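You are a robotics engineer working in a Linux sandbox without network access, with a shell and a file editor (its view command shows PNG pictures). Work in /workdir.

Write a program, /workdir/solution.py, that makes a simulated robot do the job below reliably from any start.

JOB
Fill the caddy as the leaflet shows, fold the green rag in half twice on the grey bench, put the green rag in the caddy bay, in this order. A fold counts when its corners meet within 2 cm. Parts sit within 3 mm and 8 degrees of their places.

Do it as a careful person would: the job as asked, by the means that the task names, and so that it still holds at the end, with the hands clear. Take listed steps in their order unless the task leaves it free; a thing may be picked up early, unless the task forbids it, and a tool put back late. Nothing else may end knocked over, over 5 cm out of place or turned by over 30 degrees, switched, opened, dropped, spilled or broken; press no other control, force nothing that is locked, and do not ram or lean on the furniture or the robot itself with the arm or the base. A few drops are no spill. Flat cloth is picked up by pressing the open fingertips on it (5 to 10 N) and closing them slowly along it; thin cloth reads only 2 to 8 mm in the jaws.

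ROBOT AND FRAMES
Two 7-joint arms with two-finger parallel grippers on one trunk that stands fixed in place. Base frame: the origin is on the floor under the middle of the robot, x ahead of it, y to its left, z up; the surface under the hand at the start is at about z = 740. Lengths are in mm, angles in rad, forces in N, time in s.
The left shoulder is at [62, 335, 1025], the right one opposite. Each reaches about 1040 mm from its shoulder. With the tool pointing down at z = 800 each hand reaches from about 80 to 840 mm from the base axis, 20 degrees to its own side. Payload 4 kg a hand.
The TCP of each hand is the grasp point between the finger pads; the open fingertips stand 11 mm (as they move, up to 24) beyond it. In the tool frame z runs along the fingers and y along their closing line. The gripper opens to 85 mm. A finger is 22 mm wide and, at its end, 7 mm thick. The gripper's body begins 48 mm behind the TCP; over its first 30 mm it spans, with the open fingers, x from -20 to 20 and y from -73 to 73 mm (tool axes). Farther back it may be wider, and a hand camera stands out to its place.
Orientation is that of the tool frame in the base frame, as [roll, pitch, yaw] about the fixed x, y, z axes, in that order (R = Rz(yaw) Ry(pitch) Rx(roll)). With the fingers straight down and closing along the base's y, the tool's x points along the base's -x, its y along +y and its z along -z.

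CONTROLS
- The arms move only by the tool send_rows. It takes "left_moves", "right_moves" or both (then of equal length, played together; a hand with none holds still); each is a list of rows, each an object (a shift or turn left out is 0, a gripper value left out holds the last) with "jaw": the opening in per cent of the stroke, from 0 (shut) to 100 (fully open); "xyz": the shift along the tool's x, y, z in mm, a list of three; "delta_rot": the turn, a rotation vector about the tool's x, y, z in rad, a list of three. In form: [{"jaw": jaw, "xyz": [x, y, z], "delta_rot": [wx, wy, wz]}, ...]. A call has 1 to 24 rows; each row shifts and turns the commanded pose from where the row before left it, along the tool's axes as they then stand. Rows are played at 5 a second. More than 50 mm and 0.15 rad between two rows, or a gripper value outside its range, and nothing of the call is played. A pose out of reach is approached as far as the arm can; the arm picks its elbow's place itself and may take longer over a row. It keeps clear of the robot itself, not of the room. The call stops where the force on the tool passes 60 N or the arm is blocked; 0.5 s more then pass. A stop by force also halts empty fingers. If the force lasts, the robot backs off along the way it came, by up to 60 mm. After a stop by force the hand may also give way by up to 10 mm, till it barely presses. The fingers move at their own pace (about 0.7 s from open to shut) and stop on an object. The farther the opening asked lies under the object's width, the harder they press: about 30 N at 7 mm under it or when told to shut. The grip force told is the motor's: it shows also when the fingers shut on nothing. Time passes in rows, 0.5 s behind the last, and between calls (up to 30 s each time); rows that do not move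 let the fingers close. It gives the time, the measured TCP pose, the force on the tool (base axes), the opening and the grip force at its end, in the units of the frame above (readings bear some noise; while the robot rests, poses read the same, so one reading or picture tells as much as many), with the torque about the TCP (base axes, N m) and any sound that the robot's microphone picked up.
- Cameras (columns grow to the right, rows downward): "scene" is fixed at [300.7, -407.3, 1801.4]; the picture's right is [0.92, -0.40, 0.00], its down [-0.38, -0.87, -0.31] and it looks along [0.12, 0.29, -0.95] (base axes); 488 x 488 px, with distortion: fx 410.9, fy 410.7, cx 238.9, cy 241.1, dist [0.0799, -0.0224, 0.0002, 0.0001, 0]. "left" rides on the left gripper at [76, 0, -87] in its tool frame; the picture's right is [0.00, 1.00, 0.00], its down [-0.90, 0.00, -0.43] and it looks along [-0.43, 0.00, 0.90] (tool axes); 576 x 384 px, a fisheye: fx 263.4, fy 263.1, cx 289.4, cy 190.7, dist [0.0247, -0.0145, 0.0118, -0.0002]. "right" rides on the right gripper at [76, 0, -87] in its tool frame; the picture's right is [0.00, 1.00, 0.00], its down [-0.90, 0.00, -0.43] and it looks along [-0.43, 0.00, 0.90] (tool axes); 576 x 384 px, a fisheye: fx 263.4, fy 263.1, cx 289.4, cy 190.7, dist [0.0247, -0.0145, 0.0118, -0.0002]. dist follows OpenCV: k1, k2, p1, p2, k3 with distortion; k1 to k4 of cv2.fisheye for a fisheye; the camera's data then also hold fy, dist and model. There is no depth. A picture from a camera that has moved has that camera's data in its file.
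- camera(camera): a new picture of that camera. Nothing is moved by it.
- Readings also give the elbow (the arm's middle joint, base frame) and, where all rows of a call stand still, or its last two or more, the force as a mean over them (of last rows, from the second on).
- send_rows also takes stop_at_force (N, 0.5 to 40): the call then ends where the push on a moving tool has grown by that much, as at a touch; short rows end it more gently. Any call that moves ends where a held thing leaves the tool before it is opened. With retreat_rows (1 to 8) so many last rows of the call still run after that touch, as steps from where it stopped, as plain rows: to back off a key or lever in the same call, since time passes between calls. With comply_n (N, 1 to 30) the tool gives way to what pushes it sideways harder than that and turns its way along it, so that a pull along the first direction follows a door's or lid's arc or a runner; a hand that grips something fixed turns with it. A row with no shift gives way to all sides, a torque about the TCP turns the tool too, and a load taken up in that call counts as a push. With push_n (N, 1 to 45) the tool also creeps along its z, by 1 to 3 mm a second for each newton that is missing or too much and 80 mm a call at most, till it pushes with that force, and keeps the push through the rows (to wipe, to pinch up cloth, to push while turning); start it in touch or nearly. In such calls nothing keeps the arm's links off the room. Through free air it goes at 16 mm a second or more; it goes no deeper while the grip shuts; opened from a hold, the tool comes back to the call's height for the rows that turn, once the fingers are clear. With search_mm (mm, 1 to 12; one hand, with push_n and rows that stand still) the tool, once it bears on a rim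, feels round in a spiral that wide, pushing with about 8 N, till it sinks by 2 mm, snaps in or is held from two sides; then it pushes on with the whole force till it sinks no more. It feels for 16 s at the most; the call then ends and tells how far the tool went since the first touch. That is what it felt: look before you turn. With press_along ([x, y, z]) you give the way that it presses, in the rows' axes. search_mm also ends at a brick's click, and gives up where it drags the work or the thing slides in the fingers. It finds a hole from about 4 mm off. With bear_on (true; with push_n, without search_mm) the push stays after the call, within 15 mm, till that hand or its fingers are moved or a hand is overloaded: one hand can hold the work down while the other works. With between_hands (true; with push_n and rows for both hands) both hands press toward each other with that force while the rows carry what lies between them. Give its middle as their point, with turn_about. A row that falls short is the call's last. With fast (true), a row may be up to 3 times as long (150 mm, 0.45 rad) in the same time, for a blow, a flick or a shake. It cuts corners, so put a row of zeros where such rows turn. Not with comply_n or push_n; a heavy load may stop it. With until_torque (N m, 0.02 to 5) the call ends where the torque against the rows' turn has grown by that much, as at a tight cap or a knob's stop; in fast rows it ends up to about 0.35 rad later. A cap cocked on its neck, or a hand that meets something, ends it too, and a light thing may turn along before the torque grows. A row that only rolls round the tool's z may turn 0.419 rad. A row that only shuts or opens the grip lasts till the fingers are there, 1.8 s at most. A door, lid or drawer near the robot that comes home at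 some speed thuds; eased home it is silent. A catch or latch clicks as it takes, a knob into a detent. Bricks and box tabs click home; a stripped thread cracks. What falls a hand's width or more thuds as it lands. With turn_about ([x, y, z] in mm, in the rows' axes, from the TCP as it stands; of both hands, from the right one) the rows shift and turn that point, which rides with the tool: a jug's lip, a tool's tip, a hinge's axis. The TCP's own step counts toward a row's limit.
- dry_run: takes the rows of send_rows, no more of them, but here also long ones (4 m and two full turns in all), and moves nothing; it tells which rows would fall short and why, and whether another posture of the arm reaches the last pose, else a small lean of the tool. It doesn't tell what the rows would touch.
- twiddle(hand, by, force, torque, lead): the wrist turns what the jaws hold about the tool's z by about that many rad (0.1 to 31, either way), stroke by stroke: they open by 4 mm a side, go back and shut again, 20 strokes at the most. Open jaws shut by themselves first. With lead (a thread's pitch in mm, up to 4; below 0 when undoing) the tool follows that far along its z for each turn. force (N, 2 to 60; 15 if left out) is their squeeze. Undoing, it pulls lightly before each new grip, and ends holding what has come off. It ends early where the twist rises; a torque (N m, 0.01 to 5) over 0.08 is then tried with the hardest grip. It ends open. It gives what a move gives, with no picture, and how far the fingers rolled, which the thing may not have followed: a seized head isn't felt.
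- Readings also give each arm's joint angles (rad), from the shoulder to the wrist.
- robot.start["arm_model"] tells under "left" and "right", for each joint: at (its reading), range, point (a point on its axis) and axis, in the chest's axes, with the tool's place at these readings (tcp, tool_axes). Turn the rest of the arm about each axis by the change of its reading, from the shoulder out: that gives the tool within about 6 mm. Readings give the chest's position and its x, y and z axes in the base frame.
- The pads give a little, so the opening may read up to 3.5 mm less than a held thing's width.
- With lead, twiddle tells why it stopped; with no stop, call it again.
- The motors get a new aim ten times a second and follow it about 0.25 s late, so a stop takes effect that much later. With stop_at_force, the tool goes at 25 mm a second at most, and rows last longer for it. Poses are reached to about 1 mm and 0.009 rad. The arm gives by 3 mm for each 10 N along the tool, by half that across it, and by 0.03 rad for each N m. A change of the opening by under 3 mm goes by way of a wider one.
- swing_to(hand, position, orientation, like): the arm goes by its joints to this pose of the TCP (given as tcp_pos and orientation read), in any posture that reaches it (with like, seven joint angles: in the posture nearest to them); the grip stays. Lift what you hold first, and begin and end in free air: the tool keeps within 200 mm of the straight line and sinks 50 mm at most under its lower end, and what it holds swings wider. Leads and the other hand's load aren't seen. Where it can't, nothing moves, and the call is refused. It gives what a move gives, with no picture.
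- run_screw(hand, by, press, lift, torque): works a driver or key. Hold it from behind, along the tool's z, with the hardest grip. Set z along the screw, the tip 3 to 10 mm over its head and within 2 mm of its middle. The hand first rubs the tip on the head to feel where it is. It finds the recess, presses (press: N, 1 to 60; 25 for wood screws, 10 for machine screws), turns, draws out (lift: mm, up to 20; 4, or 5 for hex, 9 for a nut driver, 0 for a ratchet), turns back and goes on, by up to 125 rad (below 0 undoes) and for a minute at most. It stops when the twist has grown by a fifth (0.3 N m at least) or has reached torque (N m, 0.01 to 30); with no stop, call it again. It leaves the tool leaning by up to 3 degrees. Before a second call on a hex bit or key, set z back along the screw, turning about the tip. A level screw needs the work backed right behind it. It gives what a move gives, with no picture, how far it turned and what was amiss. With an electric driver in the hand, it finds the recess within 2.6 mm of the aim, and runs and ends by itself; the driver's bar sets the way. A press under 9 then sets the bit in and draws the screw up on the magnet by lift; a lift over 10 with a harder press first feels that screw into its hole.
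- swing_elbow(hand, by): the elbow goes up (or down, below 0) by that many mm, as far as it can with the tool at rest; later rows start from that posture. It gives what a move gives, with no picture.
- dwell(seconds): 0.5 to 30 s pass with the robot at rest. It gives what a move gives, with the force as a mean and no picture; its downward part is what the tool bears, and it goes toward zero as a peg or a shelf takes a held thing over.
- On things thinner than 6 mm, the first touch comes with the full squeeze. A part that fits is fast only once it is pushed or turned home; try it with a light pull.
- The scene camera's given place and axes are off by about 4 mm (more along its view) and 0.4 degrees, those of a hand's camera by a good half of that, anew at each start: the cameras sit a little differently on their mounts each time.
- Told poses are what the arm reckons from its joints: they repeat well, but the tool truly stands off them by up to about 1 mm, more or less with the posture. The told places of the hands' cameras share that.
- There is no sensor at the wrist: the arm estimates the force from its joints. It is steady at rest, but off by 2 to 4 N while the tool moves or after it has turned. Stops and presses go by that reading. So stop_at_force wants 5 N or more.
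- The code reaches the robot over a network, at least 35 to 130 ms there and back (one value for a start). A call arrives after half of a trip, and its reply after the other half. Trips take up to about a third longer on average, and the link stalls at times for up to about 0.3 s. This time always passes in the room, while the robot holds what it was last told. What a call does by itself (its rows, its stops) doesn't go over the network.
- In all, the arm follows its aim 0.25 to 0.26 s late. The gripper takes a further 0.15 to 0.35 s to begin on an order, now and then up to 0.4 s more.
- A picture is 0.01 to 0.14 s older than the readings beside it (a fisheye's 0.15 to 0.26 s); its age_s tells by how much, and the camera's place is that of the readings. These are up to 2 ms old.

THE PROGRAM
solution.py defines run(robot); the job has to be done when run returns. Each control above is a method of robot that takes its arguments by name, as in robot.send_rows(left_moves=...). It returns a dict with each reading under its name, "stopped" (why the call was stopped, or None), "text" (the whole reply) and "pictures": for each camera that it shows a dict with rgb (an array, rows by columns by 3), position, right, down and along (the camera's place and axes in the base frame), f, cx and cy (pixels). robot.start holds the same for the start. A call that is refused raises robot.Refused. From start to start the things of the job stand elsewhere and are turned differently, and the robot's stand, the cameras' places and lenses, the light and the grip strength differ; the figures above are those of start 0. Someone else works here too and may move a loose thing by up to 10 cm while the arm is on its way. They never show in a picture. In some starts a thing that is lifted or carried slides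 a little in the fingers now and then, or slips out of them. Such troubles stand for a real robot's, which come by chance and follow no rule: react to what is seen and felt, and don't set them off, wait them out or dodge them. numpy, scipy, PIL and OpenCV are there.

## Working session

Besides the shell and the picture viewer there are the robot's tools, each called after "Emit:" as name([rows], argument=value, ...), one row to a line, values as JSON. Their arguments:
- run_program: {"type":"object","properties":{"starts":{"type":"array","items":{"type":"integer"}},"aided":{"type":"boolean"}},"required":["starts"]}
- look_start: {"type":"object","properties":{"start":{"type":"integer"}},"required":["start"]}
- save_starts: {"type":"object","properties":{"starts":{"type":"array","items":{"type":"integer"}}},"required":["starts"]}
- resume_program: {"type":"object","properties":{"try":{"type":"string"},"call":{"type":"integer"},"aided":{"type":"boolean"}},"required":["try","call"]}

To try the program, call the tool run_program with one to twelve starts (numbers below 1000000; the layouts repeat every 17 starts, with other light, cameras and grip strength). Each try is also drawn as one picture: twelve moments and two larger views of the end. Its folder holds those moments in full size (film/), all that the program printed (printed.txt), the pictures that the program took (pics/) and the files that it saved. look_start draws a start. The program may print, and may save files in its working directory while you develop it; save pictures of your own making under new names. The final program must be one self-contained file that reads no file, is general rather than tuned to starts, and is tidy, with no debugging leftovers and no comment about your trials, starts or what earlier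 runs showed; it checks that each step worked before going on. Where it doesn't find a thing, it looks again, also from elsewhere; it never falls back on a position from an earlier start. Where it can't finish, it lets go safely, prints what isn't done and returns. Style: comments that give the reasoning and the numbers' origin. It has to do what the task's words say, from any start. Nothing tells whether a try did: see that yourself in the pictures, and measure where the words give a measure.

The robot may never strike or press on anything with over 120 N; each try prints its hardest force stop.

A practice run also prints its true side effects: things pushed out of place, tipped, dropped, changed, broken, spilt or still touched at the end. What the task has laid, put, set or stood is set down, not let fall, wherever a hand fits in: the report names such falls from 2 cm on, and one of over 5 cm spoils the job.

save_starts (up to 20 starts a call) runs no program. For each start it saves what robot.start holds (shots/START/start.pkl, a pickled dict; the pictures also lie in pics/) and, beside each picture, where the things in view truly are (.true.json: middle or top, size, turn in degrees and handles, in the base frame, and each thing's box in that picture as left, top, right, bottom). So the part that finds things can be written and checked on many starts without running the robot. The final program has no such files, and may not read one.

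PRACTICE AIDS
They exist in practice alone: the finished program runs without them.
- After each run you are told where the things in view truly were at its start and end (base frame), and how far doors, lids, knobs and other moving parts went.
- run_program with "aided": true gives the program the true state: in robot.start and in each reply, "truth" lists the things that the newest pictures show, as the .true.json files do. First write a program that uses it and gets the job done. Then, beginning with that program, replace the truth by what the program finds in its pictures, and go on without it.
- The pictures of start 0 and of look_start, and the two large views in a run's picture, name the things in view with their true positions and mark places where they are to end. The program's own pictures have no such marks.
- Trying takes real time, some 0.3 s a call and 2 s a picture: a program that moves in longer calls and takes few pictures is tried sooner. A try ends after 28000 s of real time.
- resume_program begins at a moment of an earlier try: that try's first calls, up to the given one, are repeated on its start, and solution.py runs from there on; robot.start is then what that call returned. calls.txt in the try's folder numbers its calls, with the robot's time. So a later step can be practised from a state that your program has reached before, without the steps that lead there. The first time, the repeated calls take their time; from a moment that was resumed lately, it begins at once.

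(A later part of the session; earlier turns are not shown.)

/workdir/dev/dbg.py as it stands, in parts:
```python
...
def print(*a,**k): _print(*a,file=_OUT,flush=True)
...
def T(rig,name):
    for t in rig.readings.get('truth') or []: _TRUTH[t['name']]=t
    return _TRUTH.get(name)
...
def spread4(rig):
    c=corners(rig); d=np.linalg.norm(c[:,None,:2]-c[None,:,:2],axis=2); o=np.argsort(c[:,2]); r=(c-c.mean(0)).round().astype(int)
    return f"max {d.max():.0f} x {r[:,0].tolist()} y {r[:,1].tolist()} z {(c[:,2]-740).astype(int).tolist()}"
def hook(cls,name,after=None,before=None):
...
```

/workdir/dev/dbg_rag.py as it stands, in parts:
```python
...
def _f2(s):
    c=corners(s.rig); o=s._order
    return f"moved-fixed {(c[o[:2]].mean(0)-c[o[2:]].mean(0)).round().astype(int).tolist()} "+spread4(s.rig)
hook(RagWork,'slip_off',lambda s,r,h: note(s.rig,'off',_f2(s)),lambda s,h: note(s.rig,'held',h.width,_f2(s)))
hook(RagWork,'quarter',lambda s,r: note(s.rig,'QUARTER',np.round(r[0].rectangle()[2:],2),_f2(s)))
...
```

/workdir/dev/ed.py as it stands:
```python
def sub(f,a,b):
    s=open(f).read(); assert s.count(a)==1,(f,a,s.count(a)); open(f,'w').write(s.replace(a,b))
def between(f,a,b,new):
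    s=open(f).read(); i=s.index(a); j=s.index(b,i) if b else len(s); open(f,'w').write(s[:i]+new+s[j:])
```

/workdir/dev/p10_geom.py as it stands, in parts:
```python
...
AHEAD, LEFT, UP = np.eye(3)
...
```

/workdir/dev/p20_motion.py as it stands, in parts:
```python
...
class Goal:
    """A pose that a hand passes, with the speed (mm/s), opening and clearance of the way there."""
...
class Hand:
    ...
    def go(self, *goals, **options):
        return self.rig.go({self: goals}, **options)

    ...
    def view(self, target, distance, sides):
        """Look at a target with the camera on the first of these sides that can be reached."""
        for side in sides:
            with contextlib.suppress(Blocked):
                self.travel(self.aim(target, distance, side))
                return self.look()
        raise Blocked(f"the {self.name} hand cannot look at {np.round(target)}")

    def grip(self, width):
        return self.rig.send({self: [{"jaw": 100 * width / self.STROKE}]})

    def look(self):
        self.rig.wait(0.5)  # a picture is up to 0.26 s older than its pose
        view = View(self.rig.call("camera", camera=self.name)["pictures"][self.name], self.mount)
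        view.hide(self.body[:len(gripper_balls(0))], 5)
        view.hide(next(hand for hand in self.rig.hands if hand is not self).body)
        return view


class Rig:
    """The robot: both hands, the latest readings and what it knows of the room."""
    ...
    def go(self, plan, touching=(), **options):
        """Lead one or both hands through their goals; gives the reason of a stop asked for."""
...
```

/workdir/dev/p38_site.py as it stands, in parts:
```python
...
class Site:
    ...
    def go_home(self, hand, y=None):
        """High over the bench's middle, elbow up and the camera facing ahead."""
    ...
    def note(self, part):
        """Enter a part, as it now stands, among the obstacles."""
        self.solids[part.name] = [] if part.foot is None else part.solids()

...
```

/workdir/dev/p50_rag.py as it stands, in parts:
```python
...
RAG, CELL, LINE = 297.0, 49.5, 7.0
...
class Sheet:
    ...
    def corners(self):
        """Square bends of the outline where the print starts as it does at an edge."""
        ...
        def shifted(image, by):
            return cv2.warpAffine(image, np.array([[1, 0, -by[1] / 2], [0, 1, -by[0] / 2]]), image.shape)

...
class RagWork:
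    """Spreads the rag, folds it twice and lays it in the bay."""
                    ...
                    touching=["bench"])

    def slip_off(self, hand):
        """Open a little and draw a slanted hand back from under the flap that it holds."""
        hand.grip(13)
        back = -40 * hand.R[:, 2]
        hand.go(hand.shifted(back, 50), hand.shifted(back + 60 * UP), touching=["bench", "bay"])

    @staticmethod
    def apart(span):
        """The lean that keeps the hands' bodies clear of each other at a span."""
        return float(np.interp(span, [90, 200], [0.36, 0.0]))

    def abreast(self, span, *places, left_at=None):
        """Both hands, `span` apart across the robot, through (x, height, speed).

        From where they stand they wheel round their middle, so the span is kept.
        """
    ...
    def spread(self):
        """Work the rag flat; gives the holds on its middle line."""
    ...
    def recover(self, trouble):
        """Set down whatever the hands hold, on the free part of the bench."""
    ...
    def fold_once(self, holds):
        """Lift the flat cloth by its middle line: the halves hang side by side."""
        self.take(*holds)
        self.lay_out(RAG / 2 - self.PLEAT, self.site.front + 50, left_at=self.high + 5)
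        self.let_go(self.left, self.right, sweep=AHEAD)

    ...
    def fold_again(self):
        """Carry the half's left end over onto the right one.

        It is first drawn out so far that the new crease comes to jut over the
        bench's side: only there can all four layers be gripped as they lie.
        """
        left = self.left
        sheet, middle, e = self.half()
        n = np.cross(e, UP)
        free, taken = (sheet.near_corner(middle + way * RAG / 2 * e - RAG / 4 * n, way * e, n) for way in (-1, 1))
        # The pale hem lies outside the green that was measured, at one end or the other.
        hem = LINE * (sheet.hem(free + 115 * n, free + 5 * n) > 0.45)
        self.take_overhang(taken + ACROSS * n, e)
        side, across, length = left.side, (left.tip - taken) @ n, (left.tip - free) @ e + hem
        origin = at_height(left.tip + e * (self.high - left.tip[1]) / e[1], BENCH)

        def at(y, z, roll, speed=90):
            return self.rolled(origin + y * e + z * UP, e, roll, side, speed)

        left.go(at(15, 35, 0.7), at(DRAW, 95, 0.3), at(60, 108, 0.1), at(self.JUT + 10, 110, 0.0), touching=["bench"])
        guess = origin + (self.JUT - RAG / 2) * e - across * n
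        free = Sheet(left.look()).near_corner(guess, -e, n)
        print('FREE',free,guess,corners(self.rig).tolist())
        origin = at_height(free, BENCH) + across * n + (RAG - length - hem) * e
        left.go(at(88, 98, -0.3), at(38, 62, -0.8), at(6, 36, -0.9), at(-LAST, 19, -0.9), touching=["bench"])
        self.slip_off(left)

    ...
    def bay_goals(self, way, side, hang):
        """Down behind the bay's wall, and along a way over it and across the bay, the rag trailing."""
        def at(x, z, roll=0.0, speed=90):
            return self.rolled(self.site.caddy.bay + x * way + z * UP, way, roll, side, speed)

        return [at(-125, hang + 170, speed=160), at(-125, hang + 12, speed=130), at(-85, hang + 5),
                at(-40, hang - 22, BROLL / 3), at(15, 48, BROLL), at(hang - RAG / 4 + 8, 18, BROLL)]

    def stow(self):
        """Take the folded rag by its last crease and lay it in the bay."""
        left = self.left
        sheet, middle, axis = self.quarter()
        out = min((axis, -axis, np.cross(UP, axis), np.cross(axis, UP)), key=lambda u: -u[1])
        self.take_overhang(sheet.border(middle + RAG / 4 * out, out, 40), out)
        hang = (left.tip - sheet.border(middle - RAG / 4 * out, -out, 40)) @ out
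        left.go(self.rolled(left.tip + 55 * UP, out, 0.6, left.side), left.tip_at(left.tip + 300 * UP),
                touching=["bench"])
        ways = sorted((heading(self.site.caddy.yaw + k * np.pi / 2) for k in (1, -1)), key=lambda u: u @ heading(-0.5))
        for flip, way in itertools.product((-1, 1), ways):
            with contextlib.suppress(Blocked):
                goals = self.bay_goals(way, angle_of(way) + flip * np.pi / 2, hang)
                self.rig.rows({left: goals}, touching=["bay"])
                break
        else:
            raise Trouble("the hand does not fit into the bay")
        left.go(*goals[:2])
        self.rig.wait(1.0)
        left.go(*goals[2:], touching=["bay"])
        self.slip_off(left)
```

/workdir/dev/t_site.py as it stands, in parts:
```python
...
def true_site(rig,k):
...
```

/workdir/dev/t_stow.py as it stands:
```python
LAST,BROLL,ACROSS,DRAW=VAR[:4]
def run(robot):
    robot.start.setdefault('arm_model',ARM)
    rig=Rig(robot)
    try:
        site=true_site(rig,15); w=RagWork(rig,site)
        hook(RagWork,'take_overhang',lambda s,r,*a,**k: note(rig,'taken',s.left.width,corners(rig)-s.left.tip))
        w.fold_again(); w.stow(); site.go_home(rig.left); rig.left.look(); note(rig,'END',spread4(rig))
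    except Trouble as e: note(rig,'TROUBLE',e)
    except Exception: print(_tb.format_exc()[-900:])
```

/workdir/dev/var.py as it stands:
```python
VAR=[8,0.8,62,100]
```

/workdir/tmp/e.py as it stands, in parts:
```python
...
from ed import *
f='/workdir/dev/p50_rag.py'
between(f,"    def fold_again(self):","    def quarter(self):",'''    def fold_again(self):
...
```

```bash
cd /workdir/dev; sed -n 1,184p p35_things.py; cat ../tmp/q.py ../tmp/tr.py ../tmp/vv.py ../tmp/brief.sh; cat ed.py env.py
```

```text
# ------------------------------------------------------------- the things

class Caddy:
    """The caddy: x runs from the deck with the holes to the bay. Sizes are from close pictures."""

    DECK, FLOOR, RIM = 24.0, 6.0, 34.0
    HOLES = {"grey bottle": (-136, 66, 12.8), "brown bottle": (-136, 0, 12.8),
             "orange bottle": (-136, -66, 12.8), "brush": (-56, -4, 4.55),
             "cup": (-78, 48, 22.3), "jar": (-78, -48, 18.3)}

    def __init__(self, R, t):
        self.R, self.t = R, t

    @classmethod
    def shape(cls, filled=()):
        shape = Flat()
        for name, (x, y, radius) in cls.HOLES.items():
            if name not in filled:
                shape.bore(np.array([x, y, cls.DECK]), radius)
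        shape.border([-165, -98, cls.DECK], [-165, 98, cls.DECK], AHEAD, "wood")
        shape.border([165, -98, cls.RIM], [165, 98, cls.RIM], -AHEAD, "wood", 28)
        for y in (-105, 105):
            shape.border([-158, y, cls.DECK], [-50, y, cls.DECK], -y * LEFT, "wood")
            shape.border([-25, y, cls.RIM], [158, y, cls.RIM], -y * LEFT, "wood", 28)
        return shape

    def point(self, x, y, z=0.0):
        return self.t + self.R @ [x, y, z]

    def hole(self, name):
        """The middle of a hole's mouth."""
        return self.point(*self.HOLES[name][:2], self.DECK)

    def seat(self, name):
        """Where a part's foot stands in its hole."""
        return self.point(*self.HOLES[name][:2], self.FLOOR)

    yaw = property(lambda self: angle_of(self.R[:, 0]))
    bay = property(lambda self: self.point(62, 0, self.FLOOR))
    left = property(lambda self: self.t[1] + np.abs(self.R[1]) @ [165, 105, 0])

    def solids(self):
        def box(x, y, *size):
            return Box(self.point(x, y), size, self.R)

        return {"deck": [box(-103, 0, 124, 210, self.DECK)], "bay": [box(62, 0, 206, 210, self.FLOOR)],
                "caddy's wall": [box(x, 0, 7, 210, self.RIM) for x in (-37.5, 161.5)]
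                + [box(62, y, 206, 7, self.RIM) for y in (-101.5, 101.5)]}


# The leaflet is an A3 sheet that leans back; its frame lies at the middle of its foot.
LEAFLET_UP = unit([134, 0, 265])


def leaflet_shape():
    """The sheet's borders and those of the two brown drawings at its foot."""
    def spot(right, up):
        return up * LEAFLET_UP - right * LEFT

    shape = Flat()
    for paint, corners in (("white", [(-210, 100), (-210, 0), (210, 0), (210, 100)]),
                           ("print", [(20, 110), (20, 15), (182, 15), (182, 110)]),
                           ("print", [(-190, 85), (-160, 17), (-12, 57)])):
        for a, b in zip(corners, corners[1:]):
            shape.border(spot(*a), spot(*b), spot(a[1] - b[1], b[0] - a[0]), paint, 22)
    return shape


def board_shape():
    shape = Flat()
    corners = np.array([[-95, -65, 8], [95, -65, 8], [95, 65, 8], [-95, 65, 8]])
    for a, b in zip(corners, np.roll(corners, -1, axis=0)):
        shape.border(a, b, np.cross(UP, b - a), "wood")
    return shape


def bottle(paint):
    return Lathe((0, 11, paint), (1.5, 12.5, paint), (21.7, 12.5, paint), (32, 12.5, "label"),
                 (47, 12.5, paint), (52, 8, paint), (65, 8, "white"), (65, 4, "white"), (78, 3, "white"),
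                 (78, 0, "white"))


# In the leaflet's order: step 2 is the bottles, step 3 the rest.
SHAPES = {
    "grey bottle": bottle("grey"),
    "brown bottle": bottle("brown"),
    "orange bottle": bottle("orange"),
    "brush": Lathe((0, 3.5, "red"), (1.5, 4.4, "red"), (99.5, 4.4, "red"), (120, 4.2, None),
                   (128, 4.8, "bristle"), (135, 3.5, "bristle"), (141, 0.8, "bristle"), (141, 0, "bristle")),
    "cup": Lathe((0, 20, "white"), (2, 22, "white"), (56, 22, "white"), (56, 18.7, "white"),
                 (56, 0, "hollow")),
    "jar": Lathe((0, 16.5, "yellow"), (1.5, 18, "yellow"), (32, 18, "yellow"), (32, 17.6, "yellow"),
                 (41.5, 17.6, "black"), (41.5, 0, "black")),
}


def axes_along(axis):
    """The smallest turn that takes the upright to an axis."""
    return turn(unit(np.cross(UP, axis)) * np.arccos(np.clip(axis[2], -1, 1)))


class Part:
    """One of the things that go into the caddy, and where it was last seen."""

    BOARD = 8.0  # some stand on the bottle board, which is so thick
    SEEN, SURE = 0.33, 0.45  # evidence; chance likenesses on the bench stay under 0.3

    def __init__(self, name):
        self.name, self.shape = name, SHAPES[name]
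        self.seen, self.foot, self.axis = 0.0, None, UP

    middle = property(lambda self: self.foot + self.axis * self.shape.height / 2)
    tilt = property(lambda self: float(np.arccos(np.clip(self.axis[2], -1, 1))))

    def solids(self):
        corners = self.shape.corners
        return [Rod(self.foot + h0 * self.axis, self.axis, h1 - h0, max(r0, r1))
                for (r0, h0), (r1, h1) in zip(corners, corners[1:]) if h1 > h0]

    def leads(self, views, allowed):
        """Lines of sight to patches of the part's paints, with each paint's height on the part."""
        heights = (self.shape.corners[1:, 1] + self.shape.corners[:-1, 1]) / 2
        for view, paint in itertools.product(views, set(self.shape.paints) - {None, PAINT["grey"], PAINT["label"]}):
            height = np.median(heights[np.equal(self.shape.paints, paint)])
            like = np.exp(-np.nan_to_num(unlikeness(view)[paint], nan=9) ** 2 / 3)
            size = 263 * min(self.shape.radius, 10) / (view.pos[2] - BENCH) / 2
            patch = cv2.GaussianBlur(like, (0, 0), size) - cv2.GaussianBlur(like, (0, 0), 5 * size)
            rows, columns = np.nonzero((patch == ndimage.maximum_filter(patch, 15)) & (patch > 0.08))
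            pixels = np.column_stack([columns, rows])[np.argsort(-patch[rows, columns])]
            for pixel in pixels[allowed(view.on_plane(pixels, BENCH + height))][:6]:
                yield view, pixel, height

    def outline(self, axis):
        """What shows of the loose part: the brush is upright only in a socket."""
        return self.shape.sunk() if self.name == "brush" and axis[2] > 0.9 else self.shape

    def refine(self, views, foot, R, spread, reaches=(5, 3.5, 2.5, 2), shape=None):
        """Fit the part near a pose; gives (evidence, foot, axis).

        `spread` is how far its middle may be off along the axes R, and turned about the first two.
        """
        half, shape = self.shape.height / 2, shape or self.outline(R[:, 2])

        def pose(x):
            axes = R @ turn([x[3], x[4], 0])
            return axes, foot + R @ (x[:3] + half * UP) - half * axes[:, 2]

        axes, place = pose(fit(views, shape, pose, np.array(spread), reaches))
        return float(evidence(views, shape, axes, place)[0]), place, axes[:, 2]

    def best_fit(self, views, allowed, axes, ground):
        """The best fit of the part along any of these axes, on a ground of about that height."""
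        finds, tried = [], []
        for (view, pixel, height), axis in itertools.product(self.leads(views, allowed), axes):
            rest = ground + self.shape.radius * norm(axis[:2])
            foot = view.on_plane(pixel, rest + height * axis[2]) - height * axis
            if all(norm(foot - p) > 9 or axis is not u for p, u in tried):
                tried.append((foot, axis))
                finds.append(search(views, self.outline(axis), [axes_along(axis)], lattice(foot, 18, 3), 2))
        fits = [self.refine(views, t, R, [6, 6, 6, 0.15, 0.15])
                for _, R, t in sorted(finds, key=lambda find: -find[0])[:4]]
        return max([(0.0, None, UP)] + [f for f in fits if allowed(f[1])], key=lambda f: f[0])

    def find(self, views, allowed, caddy):
        """Look for the part standing, lying, and at last at any slant on the caddy."""
        def on_caddy(points):
            return allowed(points) & (np.abs((points - caddy.t) @ caddy.R)[..., :2] < [170, 110]).all(-1)

        lying = list(spokes(np.arange(14) * np.pi / 7))
        slanted = [unit(way + UP) for way in lying[::2]]
        best = (0.0, None, UP)
        if self.foot is not None and allowed(self.foot):
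            best = self.refine(views, self.foot, axes_along(self.axis), [6, 6, 6, 0.15, 0.15])
        for where, axes, ground in ((allowed, [UP], 4), (allowed, lying, 4),
                                    (on_caddy, [UP] + slanted + lying, Caddy.DECK)):
            # A lying jar or cup can pass for a slanted one, so only an upright find ends it early.
            if best[0] < self.SURE or (axes is lying and best[2][2] < 0.994):
                best = max(best, self.best_fit(views, where, axes, BENCH + ground), key=lambda f: f[0])
        self.seen, self.foot, self.axis = best
        if self.foot is not None and self.tilt < 0.11 and self.foot[2] < BENCH + 2 * self.BOARD:
            level = BENCH + self.BOARD * (self.foot[2] > BENCH + self.BOARD / 2)
            self.foot, self.axis = at_height(self.middle, level), UP
import sys; sys.path.insert(0,'/workdir/dev')
from env import *
# q.py run:k ... rectified view of the rag with its true corners
ims=[]
for a in sys.argv[1:]:
    run,ks=a.split(':')
    for k in ks.split(','):
        f=sorted(glob.glob(f'/workdir/runs/{run}/v*.pkl'))[int(k)-(int(k)>0)]; pic,tr,rd=pickle.load(open(f,'rb')); v=View(pic,rd['mount']); t={x['name']:x for x in tr}['green rag']
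        C=np.array(t['corners']); c=C.mean(0); c[2]=t['centre'][2]+3; r=max(110,np.abs(C-c)[:,:2].max()+25); st=np.linspace(-r,r,380)
        im=plane(v,c,-LEFT,-AHEAD,st,st).copy()
        for i,p in enumerate(t['own_corners']):
            q=v.on_plane(v.project(np.array(p)),c[2])-c; cv2.circle(im,(int((r-q[1])/r*190),int((r-q[0])/r*190)),3,[(255,0,0),(0,0,255),(255,0,255),(0,0,0)][i],-1)
        ims.append(label(im,run+' '+os.path.basename(f)[:8]))
save(grid(ims,min(len(ims),3)))
import json,sys,numpy as np
tip=None
for l in open(f'/workdir/runs/{sys.argv[1]}/log.jsonl'):
    r=json.loads(l); t=[x for x in r.get('truth') or [] if x['name']=='green rag']
    if 'left_tcp_pos' not in r or not t or not int(sys.argv[2])<=r['n']<=int(sys.argv[3]): continue
    from scipy.spatial.transform import Rotation as R
    M=R.from_euler('xyz',r['left_orientation']).as_matrix(); p=np.array(r['left_tcp_pos'])+24.5*M[:,2]; c=np.array(t[0]['own_corners'])
    print(r['n'],r['control'][:4],p.round().astype(int).tolist(),'w',r['left_gripper_width'],'top',int(t[0]['top_z']-740),'d',np.linalg.norm(c-p,axis=1).round().astype(int).tolist(),str((c-p).round().astype(int).tolist()).replace(' ',''))
import sys; sys.path.insert(0,'/workdir/dev')
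from env import *
ims=[]
for a in sys.argv[2:]:
    run,ks=a.split(':')
    for k in ks.split(','):
        f=glob.glob(f'/workdir/runs/{run}/v{int(k):03d}_*.pkl')[0]
        v,t=load(f); im=cv2.resize(v.rgb,None,fx=.66,fy=.66,interpolation=cv2.INTER_AREA)
        ims.append(label(im.copy(),run[4:]+' '+os.path.basename(f)))
save(grid(ims,int(sys.argv[1])))
#!/bin/bash
# brief.sh run : the unusual lines of each start's log
for d in /workdir/runs/$1_start*; do echo "== $(basename $d)"; grep -v "check 0.[4-9][0-9] \[-\?[01],-\?[01],-\?[01]\]\|held True err \[-\?[01],-\?[01],-\?[0-2]\] [01]/[01]\|seated True 0.[4-9]\|creep True \[-\?[01]\.[0-9],-\?[01]\.[0-9],-1[6-9]\|plan.*None$" $d/out.txt | cut -c1-${2:-190}; done
def sub(f,a,b):
    s=open(f).read(); assert s.count(a)==1,(f,a,s.count(a)); open(f,'w').write(s.replace(a,b))
def between(f,a,b,new):
    s=open(f).read(); i=s.index(a); j=s.index(b,i) if b else len(s); open(f,'w').write(s[:i]+new+s[j:])
import sys; sys.path.insert(0,'/workdir/dev')
from util import *
import contextlib, time
for _f in sorted(glob.glob('/workdir/dev/p[2-9]?_*.py')): exec(compile(open(_f).read(),_f,'exec'))
np.set_printoptions(precision=1,suppress=True,linewidth=220)
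def load(f):
    x=pickle.load(open(f,'rb')); return View(x[0]),{t['name']:t for t in x[1] or []}
class Fake:
    class Refused(Exception): pass
    def __init__(s,k=0): s.start=start(k)
```

```bash
cd /workdir/dev; python3 - <<'E'
from ed import *
between('p50_rag.py','    def slip_off','    @staticmethod\n    def apart','''    def slip_off(self, hand, width=13):
        """Open, the lower finger staying where it is, and draw a slanted hand back from under the cloth."""
        up = hand.R[:, 1] * np.sign(hand.R[2, 1]) * (width - 13) / 2
        hand.go(Goal(hand.p + up / 2, jaw=width / 2), Goal(hand.p + up, jaw=width), touching=["bench", "bay"])
        hand.grip(width)
        back = -40 * hand.R[:, 2]
        hand.go(hand.shifted(back, 50), hand.shifted(back + 60 * UP), touching=["bench", "bay"])

''')
sub('p50_rag.py','''        left.go(*goals[2:], touching=["bay"])
        self.slip_off(left)''','''        left.go(*goals[2:], touching=["bay"])
        self.slip_off(left, 32)''')
sub('dbg_rag.py',"lambda s,r,h: note(s.rig,'off',_f2(s)),lambda s,h: note","lambda s,r,h,*a: note(s.rig,'off',_f2(s)),lambda s,h,*a: note")
E
./var.sh "[14,0.8,62,100]" p30_sight.py p35_things.py p38_site.py p50_rag.py dbg_rag.py t_site.py t_stow.py
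```

```text
(no output)
```

Emit:
resume_program(try="033_start15", call=101, aided=true)

```text
start 15: the program ran to its end; ended at 320 s after 31 calls; force stops 0; side effects: none; picture: runs/049_start15/film.png
truly, at the start (base frame, mm): paint caddy middle [530.0, -130.0, 757.0], turned 178.0 degrees; orange dropper bottle middle [611.0, -354.0, 779.0], turned 115.0 degrees; brown dropper bottle middle [606.0, -607.0, 779.0], turned 170.0 degrees; grey dropper bottle middle [417.0, -558.0, 779.0], turned 130.0 degrees; yellow pigment jar middle [669.0, -472.0, 761.0], turned -139.0 degrees; white rinsing cup middle [393.0, -398.0, 768.0], turned 77.0 degrees; red stippling brush middle [510.0, -435.0, 818.0], turned -90.0 degrees; green rag middle [539.0, 184.0, 759.0], its own corners [[556.0, 240.0, 746.0], [454.0, 213.0, 743.0], [617.0, 201.0, 762.0], [638.0, 213.0, 741.0]], 25% lying open; grey bench top [775.0, -70.0, 740.0], turned -90.0 degrees; caddy bay top [468.0, -128.0, 746.0], turned 178.0 degrees; bottle board middle [515.0, -435.0, 753.0], turned -90.0 degrees; paint caddy leaflet middle [853.0, -194.0, 873.0], turned -90.0 degrees
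truly, at the end (base frame, mm): paint caddy middle [527.0, -119.0, 757.0], turned 176.0 degrees; orange dropper bottle middle [611.0, -354.0, 779.0], turned 115.0 degrees; brown dropper bottle middle [606.0, -607.0, 779.0], turned 170.0 degrees; grey dropper bottle middle [417.0, -558.0, 779.0], turned 130.0 degrees; yellow pigment jar middle [669.0, -472.0, 761.0], turned -139.0 degrees; white rinsing cup middle [393.0, -398.0, 768.0], turned 77.0 degrees; red stippling brush middle [510.0, -435.0, 818.0], turned -90.0 degrees; green rag middle [465.0, -101.0, 750.0], its own corners [[388.0, -159.0, 747.0], [389.0, -167.0, 748.0], [385.0, -164.0, 753.0], [400.0, -162.0, 753.0]], 27% lying open; grey bench top [775.0, -70.0, 740.0], turned -90.0 degrees; caddy bay top [465.0, -114.0, 746.0], turned 176.0 degrees; bottle board middle [515.0, -435.0, 753.0], turned -90.0 degrees
```

```bash
cd /workdir; d=$(ls -d runs/* | tail -1); echo $d; cut -c1-200 $d/out.txt
```

```text
runs/049_start15
[3 v1 t=257] HALF top-bottom [[4, -4], [3, -5]] z [1, 8, -9, -8] [297.9 145.6   0.9]
[6 v1 t=266] taken 3.2 [[ -76.  -269.2   -5.7]
 [ -79.  -265.2    1.3]
 [ -60.    29.8   10.3]
 [ -59.    22.8    4.3]]
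FREE [437.3 433.2 740. ] [440.1 431.1 740. ] [[442.0, 424.0, 741.0], [438.0, 428.0, 747.0], [449.0, 589.0, 872.0], [452.0, 589.0, 857.0]]
[10 v2 t=274] held 2.7 moved-fixed [2, -10, -20] max 16 x [1, 0, -3, 1] y [-6, -3, 0, 10] z [1, 9, 28, 22]
[13 v2 t=278] off moved-fixed [0, -4, -6] max 11 x [1, -1, -3, 2] y [-3, -1, -3, 7] z [1, 3, 7, 8]
[16 v3 t=281] QUARTER [150.5 149.8   0.9] moved-fixed [0, -4, -6] max 11 x [1, -1, -3, 2] y [-3, -1, -3, 7] z [1, 3, 7, 8]
[19 v3 t=291] taken 8.0 [[ -73.  -124.    -2.7]
 [ -74.  -124.    -0.7]
 [ -76.  -127.     3.3]
 [ -70.  -114.     3.3]]
[24 v3 t=308] held 4.1 moved-fixed [-4, 0, -6] max 16 x [-3, -1, -6, 9] y [4, -4, -2, 2] z [7, 8, 13, 13]
[27 v3 t=313] off moved-fixed [-4, 0, -6] max 15 x [-2, -2, -6, 10] y [4, -4, -1, 1] z [7, 8, 13, 13]
[27 v3 t=313] STOWED max 15 x [-2, -2, -6, 10] y [4, -4, -1, 1] z [7, 8, 13, 13] centre [-3.  26.8  4. ] None 0.27
[31 v4 t=320] END max 15 x [-2, -2, -6, 10] y [4, -4, -1, 1] z [7, 8, 13, 13]
```

```bash
cd /workdir; export OMP_NUM_THREADS=1; python3 tmp/q.py 049_start15:3,4; python3 tmp/tr.py 049_start15 16 31; grep -o '"name": "paint caddy", "centre": [^]]*]' runs/049_start15/log.jsonl | uniq -c
```

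```text
17 send [514, 553, 737] w 80.1 top 16 d [150, 149, 152, 141] [[-71,-132,4],[-73,-130,6],[-75,-132,10],[-70,-122,11]]
18 send [515, 556, 744] w 8.0 top 23 d [144, 144, 148, 134] [[-73,-124,-3],[-74,-124,-1],[-76,-127,3],[-70,-114,3]]
19 send [515, 556, 744] w 8.0 top 23 d [144, 144, 148, 134] [[-73,-124,-3],[-74,-124,-1],[-76,-127,3],[-70,-114,3]]
20 send [515, 554, 1042] w 4.4 top 321 d [147, 149, 150, 140] [[-74,13,-126],[-68,-2,-133],[-65,-25,-133],[-53,-18,-128]]
21 send [466, -191, 1053] w 4.4 top 351 d [146, 149, 151, 139] [[-18,-1,-145],[-12,-4,-149],[-13,-21,-149],[-2,-16,-139]]
22 send [461, -254, 897] w 4.4 top 178 d [144, 149, 150, 140] [[-53,-2,-134],[-48,-12,-141],[-47,-26,-140],[-36,-19,-134]]
23 dwel [461, -254, 897] w 4.4 top 178 d [147, 150, 150, 140] [[-55,15,-136],[-50,5,-142],[-51,-13,-141],[-38,-9,-135]]
24 send [471, -57, 768] w 4.1 top 43 d [141, 147, 147, 136] [[-79,-116,-21],[-77,-124,-20],[-82,-122,-15],[-67,-118,-15]]
25 send [471, -65, 776] w 30.8 top 39 d [135, 140, 140, 130] [[-80,-105,-29],[-78,-113,-28],[-83,-111,-23],[-68,-108,-23]]
26 send [471, -65, 776] w 30.8 top 39 d [135, 140, 140, 130] [[-80,-105,-29],[-78,-113,-28],[-83,-111,-23],[-68,-108,-23]]
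27 send [474, -34, 859] w 32.0 top 29 d [189, 193, 190, 182] [[-86,-125,-112],[-85,-133,-111],[-89,-130,-106],[-74,-128,-106]]
28 swin [474, -34, 859] w 32.0 top 29 d [189, 193, 190, 182] [[-86,-125,-112],[-85,-133,-111],[-89,-130,-106],[-74,-128,-106]]
29 send [451, 299, 1061] w 85.2 top 29 d [559, 565, 560, 557] [[-63,-458,-314],[-62,-466,-313],[-66,-463,-308],[-51,-461,-308]]
30 dwel [451, 299, 1061] w 85.2 top 29 d [559, 565, 560, 557] [[-63,-458,-314],[-62,-466,-313],[-66,-463,-308],[-51,-461,-308]]
     23 "name": "paint caddy", "centre": [530.0, -130.0, 757.0]
      1 "name": "paint caddy", "centre": [529.0, -129.0, 757.0]
      2 "name": "paint caddy", "centre": [529.0, -127.0, 757.0]
      5 "name": "paint caddy", "centre": [527.0, -119.0, 757.0]
```

View /workdir/tmp/a.png

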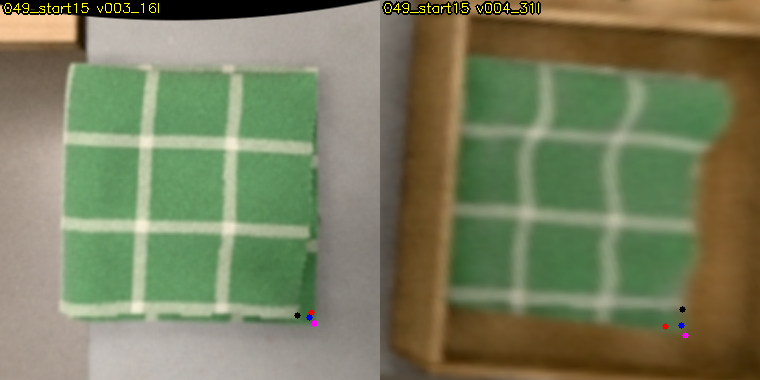

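```bash
cd /workdir/dev; python3 - <<'E'
from ed import *
sub('p50_rag.py','at(hang - RAG / 4 + 8, 18, BROLL)','at(hang - RAG / 4 - 10, 17, BROLL)')
sub('p50_rag.py',"        print('FREE',free,guess,corners(self.rig).tolist())\n","")
E
cat > t_rag.py <<'E'
LAST,BROLL,ACROSS,DRAW=VAR[:4]
class Enough(Exception): pass
def layout(rig):
    c=T(rig,'paint caddy')
    if c is None: rig.right.look(); c=T(rig,'paint caddy')
    return int(np.argmin([abs(l[2]-c['centre'][0])+abs(l[3]-c['centre'][1])+abs(l[4]-c['yaw']) for l in _LAY]))
def run(robot):
    rig=Rig(robot)
    try:
        k=layout(rig); site=true_site(rig,k); site.filled=[]
        for h in rig.hands: site.go_home(h)
        w=RagWork(rig,site); note(rig,'layout',k)
        def late(s,x,y,d,**k):
            if rig.readings['clock']>VAR[4] and d>400: raise Enough
        hook(RagWork,'see',before=late)
        for attempt in range(2):
            try:
                w.fold_once(w.spread()); w.fold_again(); w.stow(); rig.left.view(site.caddy.bay,270,(0.0,0.7,-0.7)); note(rig,'END',spread4(rig)); break
            except Trouble as e: note(rig,'TROUBLE',e); w.recover(e)
    except Trouble as e: note(rig,'TROUBLE',e)
    except Enough: note(rig,'TIME')
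    except Exception: print(_tb.format_exc()[-900:])
E
./var.sh "[14,0.8,62,100,420]" p30_sight.py p35_things.py p38_site.py p50_rag.py dbg_rag.py t_site.py t_rag.py
```

```text
(no output)
```

Emit:
run_program(starts=[0,1,3,5,6,7], aided=true)

```text
start 0: the program ran to its end; ended at 456 s after 182 calls; force stops 0; side effects: none; picture: runs/050_start0/film.png
truly, at the start (base frame, mm): paint caddy middle [492.0, -81.0, 757.0], turned -95.0 degrees; orange dropper bottle middle [410.0, -421.0, 787.0], turned -20.0 degrees; brown dropper bottle middle [363.0, -315.0, 779.0], turned 171.0 degrees; grey dropper bottle middle [343.0, -450.0, 779.0], turned -26.0 degrees; yellow pigment jar middle [598.0, -497.0, 761.0], turned -53.0 degrees; white rinsing cup middle [408.0, -501.0, 772.0], turned 14.0 degrees; red stippling brush middle [460.0, -385.0, 818.0], turned -90.0 degrees; green rag middle [520.0, 229.0, 759.0], its own corners [[514.0, 293.0, 763.0], [443.0, 257.0, 745.0], [611.0, 113.0, 741.0], [623.0, 260.0, 741.0]], 35% lying open; grey bench top [725.0, -20.0, 740.0], turned -90.0 degrees; caddy bay top [487.0, -143.0, 746.0], turned -95.0 degrees; bottle board middle [465.0, -385.0, 753.0], turned -90.0 degrees; paint caddy leaflet middle [811.0, -142.0, 873.0], turned -83.0 degrees
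truly, at the end (base frame, mm): paint caddy middle [492.0, -81.0, 757.0], turned -95.0 degrees; orange dropper bottle middle [410.0, -421.0, 787.0], turned -20.0 degrees; brown dropper bottle middle [363.0, -315.0, 779.0], turned 171.0 degrees; grey dropper bottle middle [343.0, -450.0, 779.0], turned -26.0 degrees; yellow pigment jar middle [598.0, -497.0, 761.0], turned -53.0 degrees; white rinsing cup middle [408.0, -501.0, 772.0], turned 14.0 degrees; red stippling brush middle [460.0, -385.0, 818.0], turned -90.0 degrees; green rag middle [598.0, 325.0, 752.0], its own corners [[598.0, 265.0, 741.0], [624.0, 486.0, 741.0], [563.0, 317.0, 741.0], [639.0, 163.0, 741.0]], 36% lying open; grey bench top [725.0, -20.0, 740.0], turned -90.0 degrees; caddy bay top [487.0, -143.0, 746.0], turned -95.0 degrees; orange t-shirt middle [922.0, 478.0, 784.0], its own corners (two of the hem, then the upper outer ends) [[828.0, 470.0, 743.0], [932.0, 497.0, 742.0], [841.0, 349.0, 752.0], [853.0, 538.0, 741.0]], the middle of its top edge [1032.0, 446.0, 745.0], 12% lying open; rusty roadside barrier middle [655.0, 813.0, 752.0], turned -86.0 degrees; paint caddy leaflet middle [811.0, -142.0, 873.0], turned -83.0 degrees; orange pigment tin middle [775.0, 843.0, 749.0], turned -100.0 degrees

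start 1: the program ran to its end; ended at 427 s after 167 calls; force stops 0; side effects: none; picture: runs/050_start1/film.png
truly, at the start (base frame, mm): paint caddy middle [553.0, -85.0, 757.0], turned 72.0 degrees; orange dropper bottle middle [379.0, -378.0, 779.0], turned -81.0 degrees; brown dropper bottle middle [452.0, -418.0, 787.0], turned -132.0 degrees; grey dropper bottle middle [611.0, -415.0, 779.0], turned 62.0 degrees; yellow pigment jar middle [672.0, -418.0, 761.0], turned -35.0 degrees; white rinsing cup middle [604.0, -330.0, 768.0], turned 23.0 degrees; red stippling brush middle [487.0, -417.0, 818.0], turned -97.0 degrees; green rag middle [531.0, 202.0, 760.0], its own corners [[538.0, 252.0, 741.0], [454.0, 192.0, 741.0], [600.0, 253.0, 761.0], [632.0, 218.0, 741.0]], 21% lying open; grey bench top [775.0, -70.0, 740.0], turned -90.0 degrees; caddy bay top [572.0, -26.0, 746.0], turned 72.0 degrees; bottle board middle [492.0, -418.0, 753.0], turned -97.0 degrees; paint caddy leaflet middle [873.0, -187.0, 873.0], turned -80.0 degrees
truly, at the end (base frame, mm): paint caddy middle [553.0, -85.0, 757.0], turned 72.0 degrees; orange dropper bottle middle [379.0, -378.0, 779.0], turned -81.0 degrees; brown dropper bottle middle [452.0, -418.0, 787.0], turned -132.0 degrees; grey dropper bottle middle [611.0, -415.0, 779.0], turned 62.0 degrees; yellow pigment jar middle [672.0, -418.0, 761.0], turned -35.0 degrees; white rinsing cup middle [604.0, -330.0, 768.0], turned 23.0 degrees; red stippling brush middle [487.0, -417.0, 818.0], turned -97.0 degrees; green rag middle [575.0, 353.0, 746.0], its own corners [[655.0, 421.0, 781.0], [463.0, 462.0, 751.0], [413.0, 247.0, 743.0], [702.0, 215.0, 741.0]], 68% lying open; grey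 bench top [775.0, -70.0, 740.0], turned -90.0 degrees; caddy bay top [572.0, -26.0, 746.0], turned 72.0 degrees; orange t-shirt middle [972.0, 428.0, 784.0], its own corners (two of the hem, then the upper outer ends) [[878.0, 419.0, 743.0], [982.0, 447.0, 742.0], [891.0, 299.0, 752.0], [903.0, 487.0, 741.0]], the middle of its top edge [1082.0, 395.0, 745.0], 12% lying open; rusty roadside barrier middle [705.0, 763.0, 752.0], turned -86.0 degrees; orange pigment tin middle [825.0, 792.0, 749.0], turned -100.0 degrees

start 3: the program ran to its end; ended at 471 s after 192 calls; force stops 0; side effects: none; picture: runs/050_start3/film.png
truly, at the start (base frame, mm): paint caddy middle [438.0, -218.0, 757.0], turned 102.0 degrees; orange dropper bottle middle [605.0, -649.0, 779.0], turned -97.0 degrees; brown dropper bottle middle [558.0, -640.0, 779.0], turned 130.0 degrees; grey dropper bottle middle [295.0, -559.0, 779.0], turned -57.0 degrees; yellow pigment jar middle [430.0, -565.0, 769.0], turned -8.0 degrees; white rinsing cup middle [289.0, -496.0, 768.0], turned 7.0 degrees; red stippling brush middle [438.0, -521.0, 818.0], turned -87.0 degrees; green rag middle [492.0, 45.0, 761.0], its own corners [[470.0, 107.0, 741.0], [407.0, 51.0, 743.0], [452.0, 25.0, 779.0], [575.0, 111.0, 741.0]], 24% lying open; grey bench top [675.0, -170.0, 740.0], turned -90.0 degrees; caddy bay top [425.0, -158.0, 746.0], turned 102.0 degrees; bottle board middle [443.0, -521.0, 753.0], turned -87.0 degrees; paint caddy leaflet middle [762.0, -254.0, 873.0], turned -90.0 degrees
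truly, at the end (base frame, mm): paint caddy middle [449.0, -211.0, 757.0], turned 100.0 degrees; orange dropper bottle middle [605.0, -649.0, 779.0], turned -97.0 degrees; brown dropper bottle middle [558.0, -640.0, 779.0], turned 130.0 degrees; grey dropper bottle middle [295.0, -559.0, 779.0], turned -57.0 degrees; yellow pigment jar middle [430.0, -565.0, 769.0], turned -8.0 degrees; white rinsing cup middle [289.0, -496.0, 768.0], turned 7.0 degrees; red stippling brush middle [438.0, -521.0, 818.0], turned -87.0 degrees; green rag middle [427.0, -160.0, 750.0], its own corners [[335.0, -118.0, 747.0], [340.0, -128.0, 747.0], [351.0, -104.0, 758.0], [337.0, -118.0, 749.0]], 28% lying open; grey bench top [675.0, -170.0, 740.0], turned -90.0 degrees; caddy bay top [438.0, -149.0, 746.0], turned 100.0 degrees; bottle board middle [443.0, -521.0, 753.0], turned -87.0 degrees; paint caddy leaflet middle [762.0, -254.0, 873.0], turned -90.0 degrees

start 5: the program ran to its end; ended at 453 s after 184 calls; force stops 0; side effects: none; picture: runs/050_start5/film.png
truly, at the start (base frame, mm): paint caddy middle [495.0, -194.0, 757.0], turned 78.0 degrees; orange dropper bottle middle [393.0, -491.0, 779.0], turned -88.0 degrees; brown dropper bottle middle [427.0, -538.0, 779.0], turned -67.0 degrees; grey dropper bottle middle [628.0, -422.0, 779.0], turned 55.0 degrees; yellow pigment jar middle [418.0, -622.0, 761.0], turned 23.0 degrees; white rinsing cup middle [444.0, -706.0, 768.0], turned 161.0 degrees; red stippling brush middle [572.0, -613.0, 818.0], turned -90.0 degrees; green rag middle [534.0, 106.0, 768.0], its own corners [[560.0, 150.0, 744.0], [464.0, 121.0, 741.0], [493.0, 109.0, 788.0], [656.0, 127.0, 741.0]], 21% lying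 open; caddy bay top [508.0, -134.0, 746.0], turned 78.0 degrees; bottle board middle [577.0, -613.0, 753.0], turned -90.0 degrees
truly, at the end (base frame, mm): paint caddy middle [495.0, -194.0, 757.0], turned 78.0 degrees; orange dropper bottle middle [393.0, -491.0, 779.0], turned -88.0 degrees; brown dropper bottle middle [427.0, -538.0, 779.0], turned -67.0 degrees; grey dropper bottle middle [628.0, -422.0, 779.0], turned 55.0 degrees; yellow pigment jar middle [418.0, -622.0, 761.0], turned 23.0 degrees; white rinsing cup middle [444.0, -706.0, 768.0], turned 161.0 degrees; red stippling brush middle [572.0, -613.0, 818.0], turned -90.0 degrees; green rag middle [529.0, 330.0, 751.0], its own corners [[377.0, 354.0, 744.0], [576.0, 167.0, 753.0], [455.0, 374.0, 741.0], [530.0, 335.0, 747.0]], 47% lying open; grey bench top [775.0, -170.0, 740.0], turned -90.0 degrees; caddy bay top [508.0, -134.0, 746.0], turned 78.0 degrees; rusty roadside barrier middle [705.0, 663.0, 752.0], turned -86.0 degrees; paint caddy leaflet middle [813.0, -254.0, 873.0], turned -79.0 degrees; orange pigment tin middle [825.0, 692.0, 749.0], turned -100.0 degrees

start 6: the program ran to its end; ended at 457 s after 176 calls; force stops 0; side effects: none; picture: runs/050_start6/film.png
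truly, at the start (base frame, mm): paint caddy middle [551.0, -118.0, 757.0], turned -97.0 degrees; orange dropper bottle middle [419.0, -465.0, 779.0], turned 145.0 degrees; brown dropper bottle middle [411.0, -411.0, 779.0], turned 22.0 degrees; grey dropper bottle middle [506.0, -519.0, 787.0], turned -104.0 degrees; yellow pigment jar middle [585.0, -365.0, 769.0], turned 100.0 degrees; white rinsing cup middle [637.0, -498.0, 768.0], turned -93.0 degrees; red stippling brush middle [519.0, -432.0, 818.0], turned -94.0 degrees; green rag middle [518.0, 212.0, 764.0], its own corners [[528.0, 263.0, 741.0], [433.0, 227.0, 743.0], [498.0, 241.0, 809.0], [627.0, 235.0, 741.0]], 24% lying open; grey bench top [775.0, -70.0, 740.0], turned -90.0 degrees; caddy bay top [543.0, -180.0, 746.0], turned -97.0 degrees; bottle board middle [524.0, -432.0, 753.0], turned -94.0 degrees; paint caddy leaflet middle [847.0, -185.0, 873.0], turned -100.0 degrees
truly, at the end (base frame, mm): paint caddy middle [551.0, -118.0, 757.0], turned -97.0 degrees; orange dropper bottle middle [419.0, -465.0, 779.0], turned 145.0 degrees; brown dropper bottle middle [411.0, -411.0, 779.0], turned 22.0 degrees; grey dropper bottle middle [506.0, -519.0, 787.0], turned -104.0 degrees; yellow pigment jar middle [585.0, -365.0, 769.0], turned 100.0 degrees; white rinsing cup middle [637.0, -498.0, 768.0], turned -93.0 degrees; red stippling brush middle [519.0, -432.0, 818.0], turned -94.0 degrees; green rag middle [501.0, 419.0, 755.0], its own corners [[471.0, 267.0, 775.0], [574.0, 461.0, 778.0], [510.0, 430.0, 754.0], [389.0, 385.0, 741.0]], 30% lying open; grey bench top [775.0, -70.0, 740.0], turned -90.0 degrees; caddy bay top [543.0, -180.0, 746.0], turned -97.0 degrees; rusty roadside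 barrier middle [705.0, 763.0, 752.0], turned -86.0 degrees

start 7: the program ran to its end; ended at 425 s after 163 calls; force stops 0; side effects: none; picture: runs/050_start7/film.png
truly, at the start (base frame, mm): paint caddy middle [503.0, -161.0, 757.0], turned 74.0 degrees; orange dropper bottle middle [356.0, -534.0, 779.0], turned 50.0 degrees; brown dropper bottle middle [344.0, -604.0, 779.0], turned 17.0 degrees; grey dropper bottle middle [403.0, -435.0, 779.0], turned -105.0 degrees; yellow pigment jar middle [446.0, -609.0, 761.0], turned 75.0 degrees; white rinsing cup middle [340.0, -421.0, 768.0], turned -22.0 degrees; red stippling brush middle [507.0, -474.0, 818.0], turned -86.0 degrees; green rag middle [503.0, 131.0, 761.0], its own corners [[513.0, 172.0, 741.0], [409.0, 126.0, 749.0], [466.0, 164.0, 791.0], [602.0, 200.0, 742.0]], 22% lying open; grey bench top [725.0, -120.0, 740.0], turned -90.0 degrees; caddy bay top [520.0, -102.0, 746.0], turned 74.0 degrees; bottle board middle [512.0, -474.0, 753.0], turned -86.0 degrees
truly, at the end (base frame, mm): paint caddy middle [503.0, -161.0, 757.0], turned 74.0 degrees; orange dropper bottle middle [356.0, -534.0, 779.0], turned 50.0 degrees; brown dropper bottle middle [344.0, -604.0, 779.0], turned 17.0 degrees; grey dropper bottle middle [403.0, -435.0, 779.0], turned -105.0 degrees; yellow pigment jar middle [446.0, -609.0, 761.0], turned 75.0 degrees; white rinsing cup middle [340.0, -421.0, 768.0], turned -22.0 degrees; red stippling brush middle [507.0, -474.0, 818.0], turned -86.0 degrees; green rag middle [516.0, 256.0, 741.0], its own corners [[601.0, 111.0, 745.0], [595.0, 403.0, 749.0], [371.0, 404.0, 741.0], [377.0, 109.0, 741.0]], 90% lying open; grey bench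 top [725.0, -120.0, 740.0], turned -90.0 degrees; caddy bay top [520.0, -102.0, 746.0], turned 74.0 degrees; orange t-shirt middle [922.0, 378.0, 784.0], its own corners (two of the hem, then the upper outer ends) [[828.0, 370.0, 743.0], [932.0, 397.0, 742.0], [841.0, 249.0, 752.0], [853.0, 438.0, 741.0]], the middle of its top edge [1032.0, 346.0, 745.0], 12% lying open; rusty roadside barrier middle [655.0, 713.0, 752.0], turned -86.0 degrees; paint caddy leaflet middle [818.0, -218.0, 873.0], turned -100.0 degrees; orange pigment tin middle [775.0, 743.0, 749.0], turned -100.0 degrees
```

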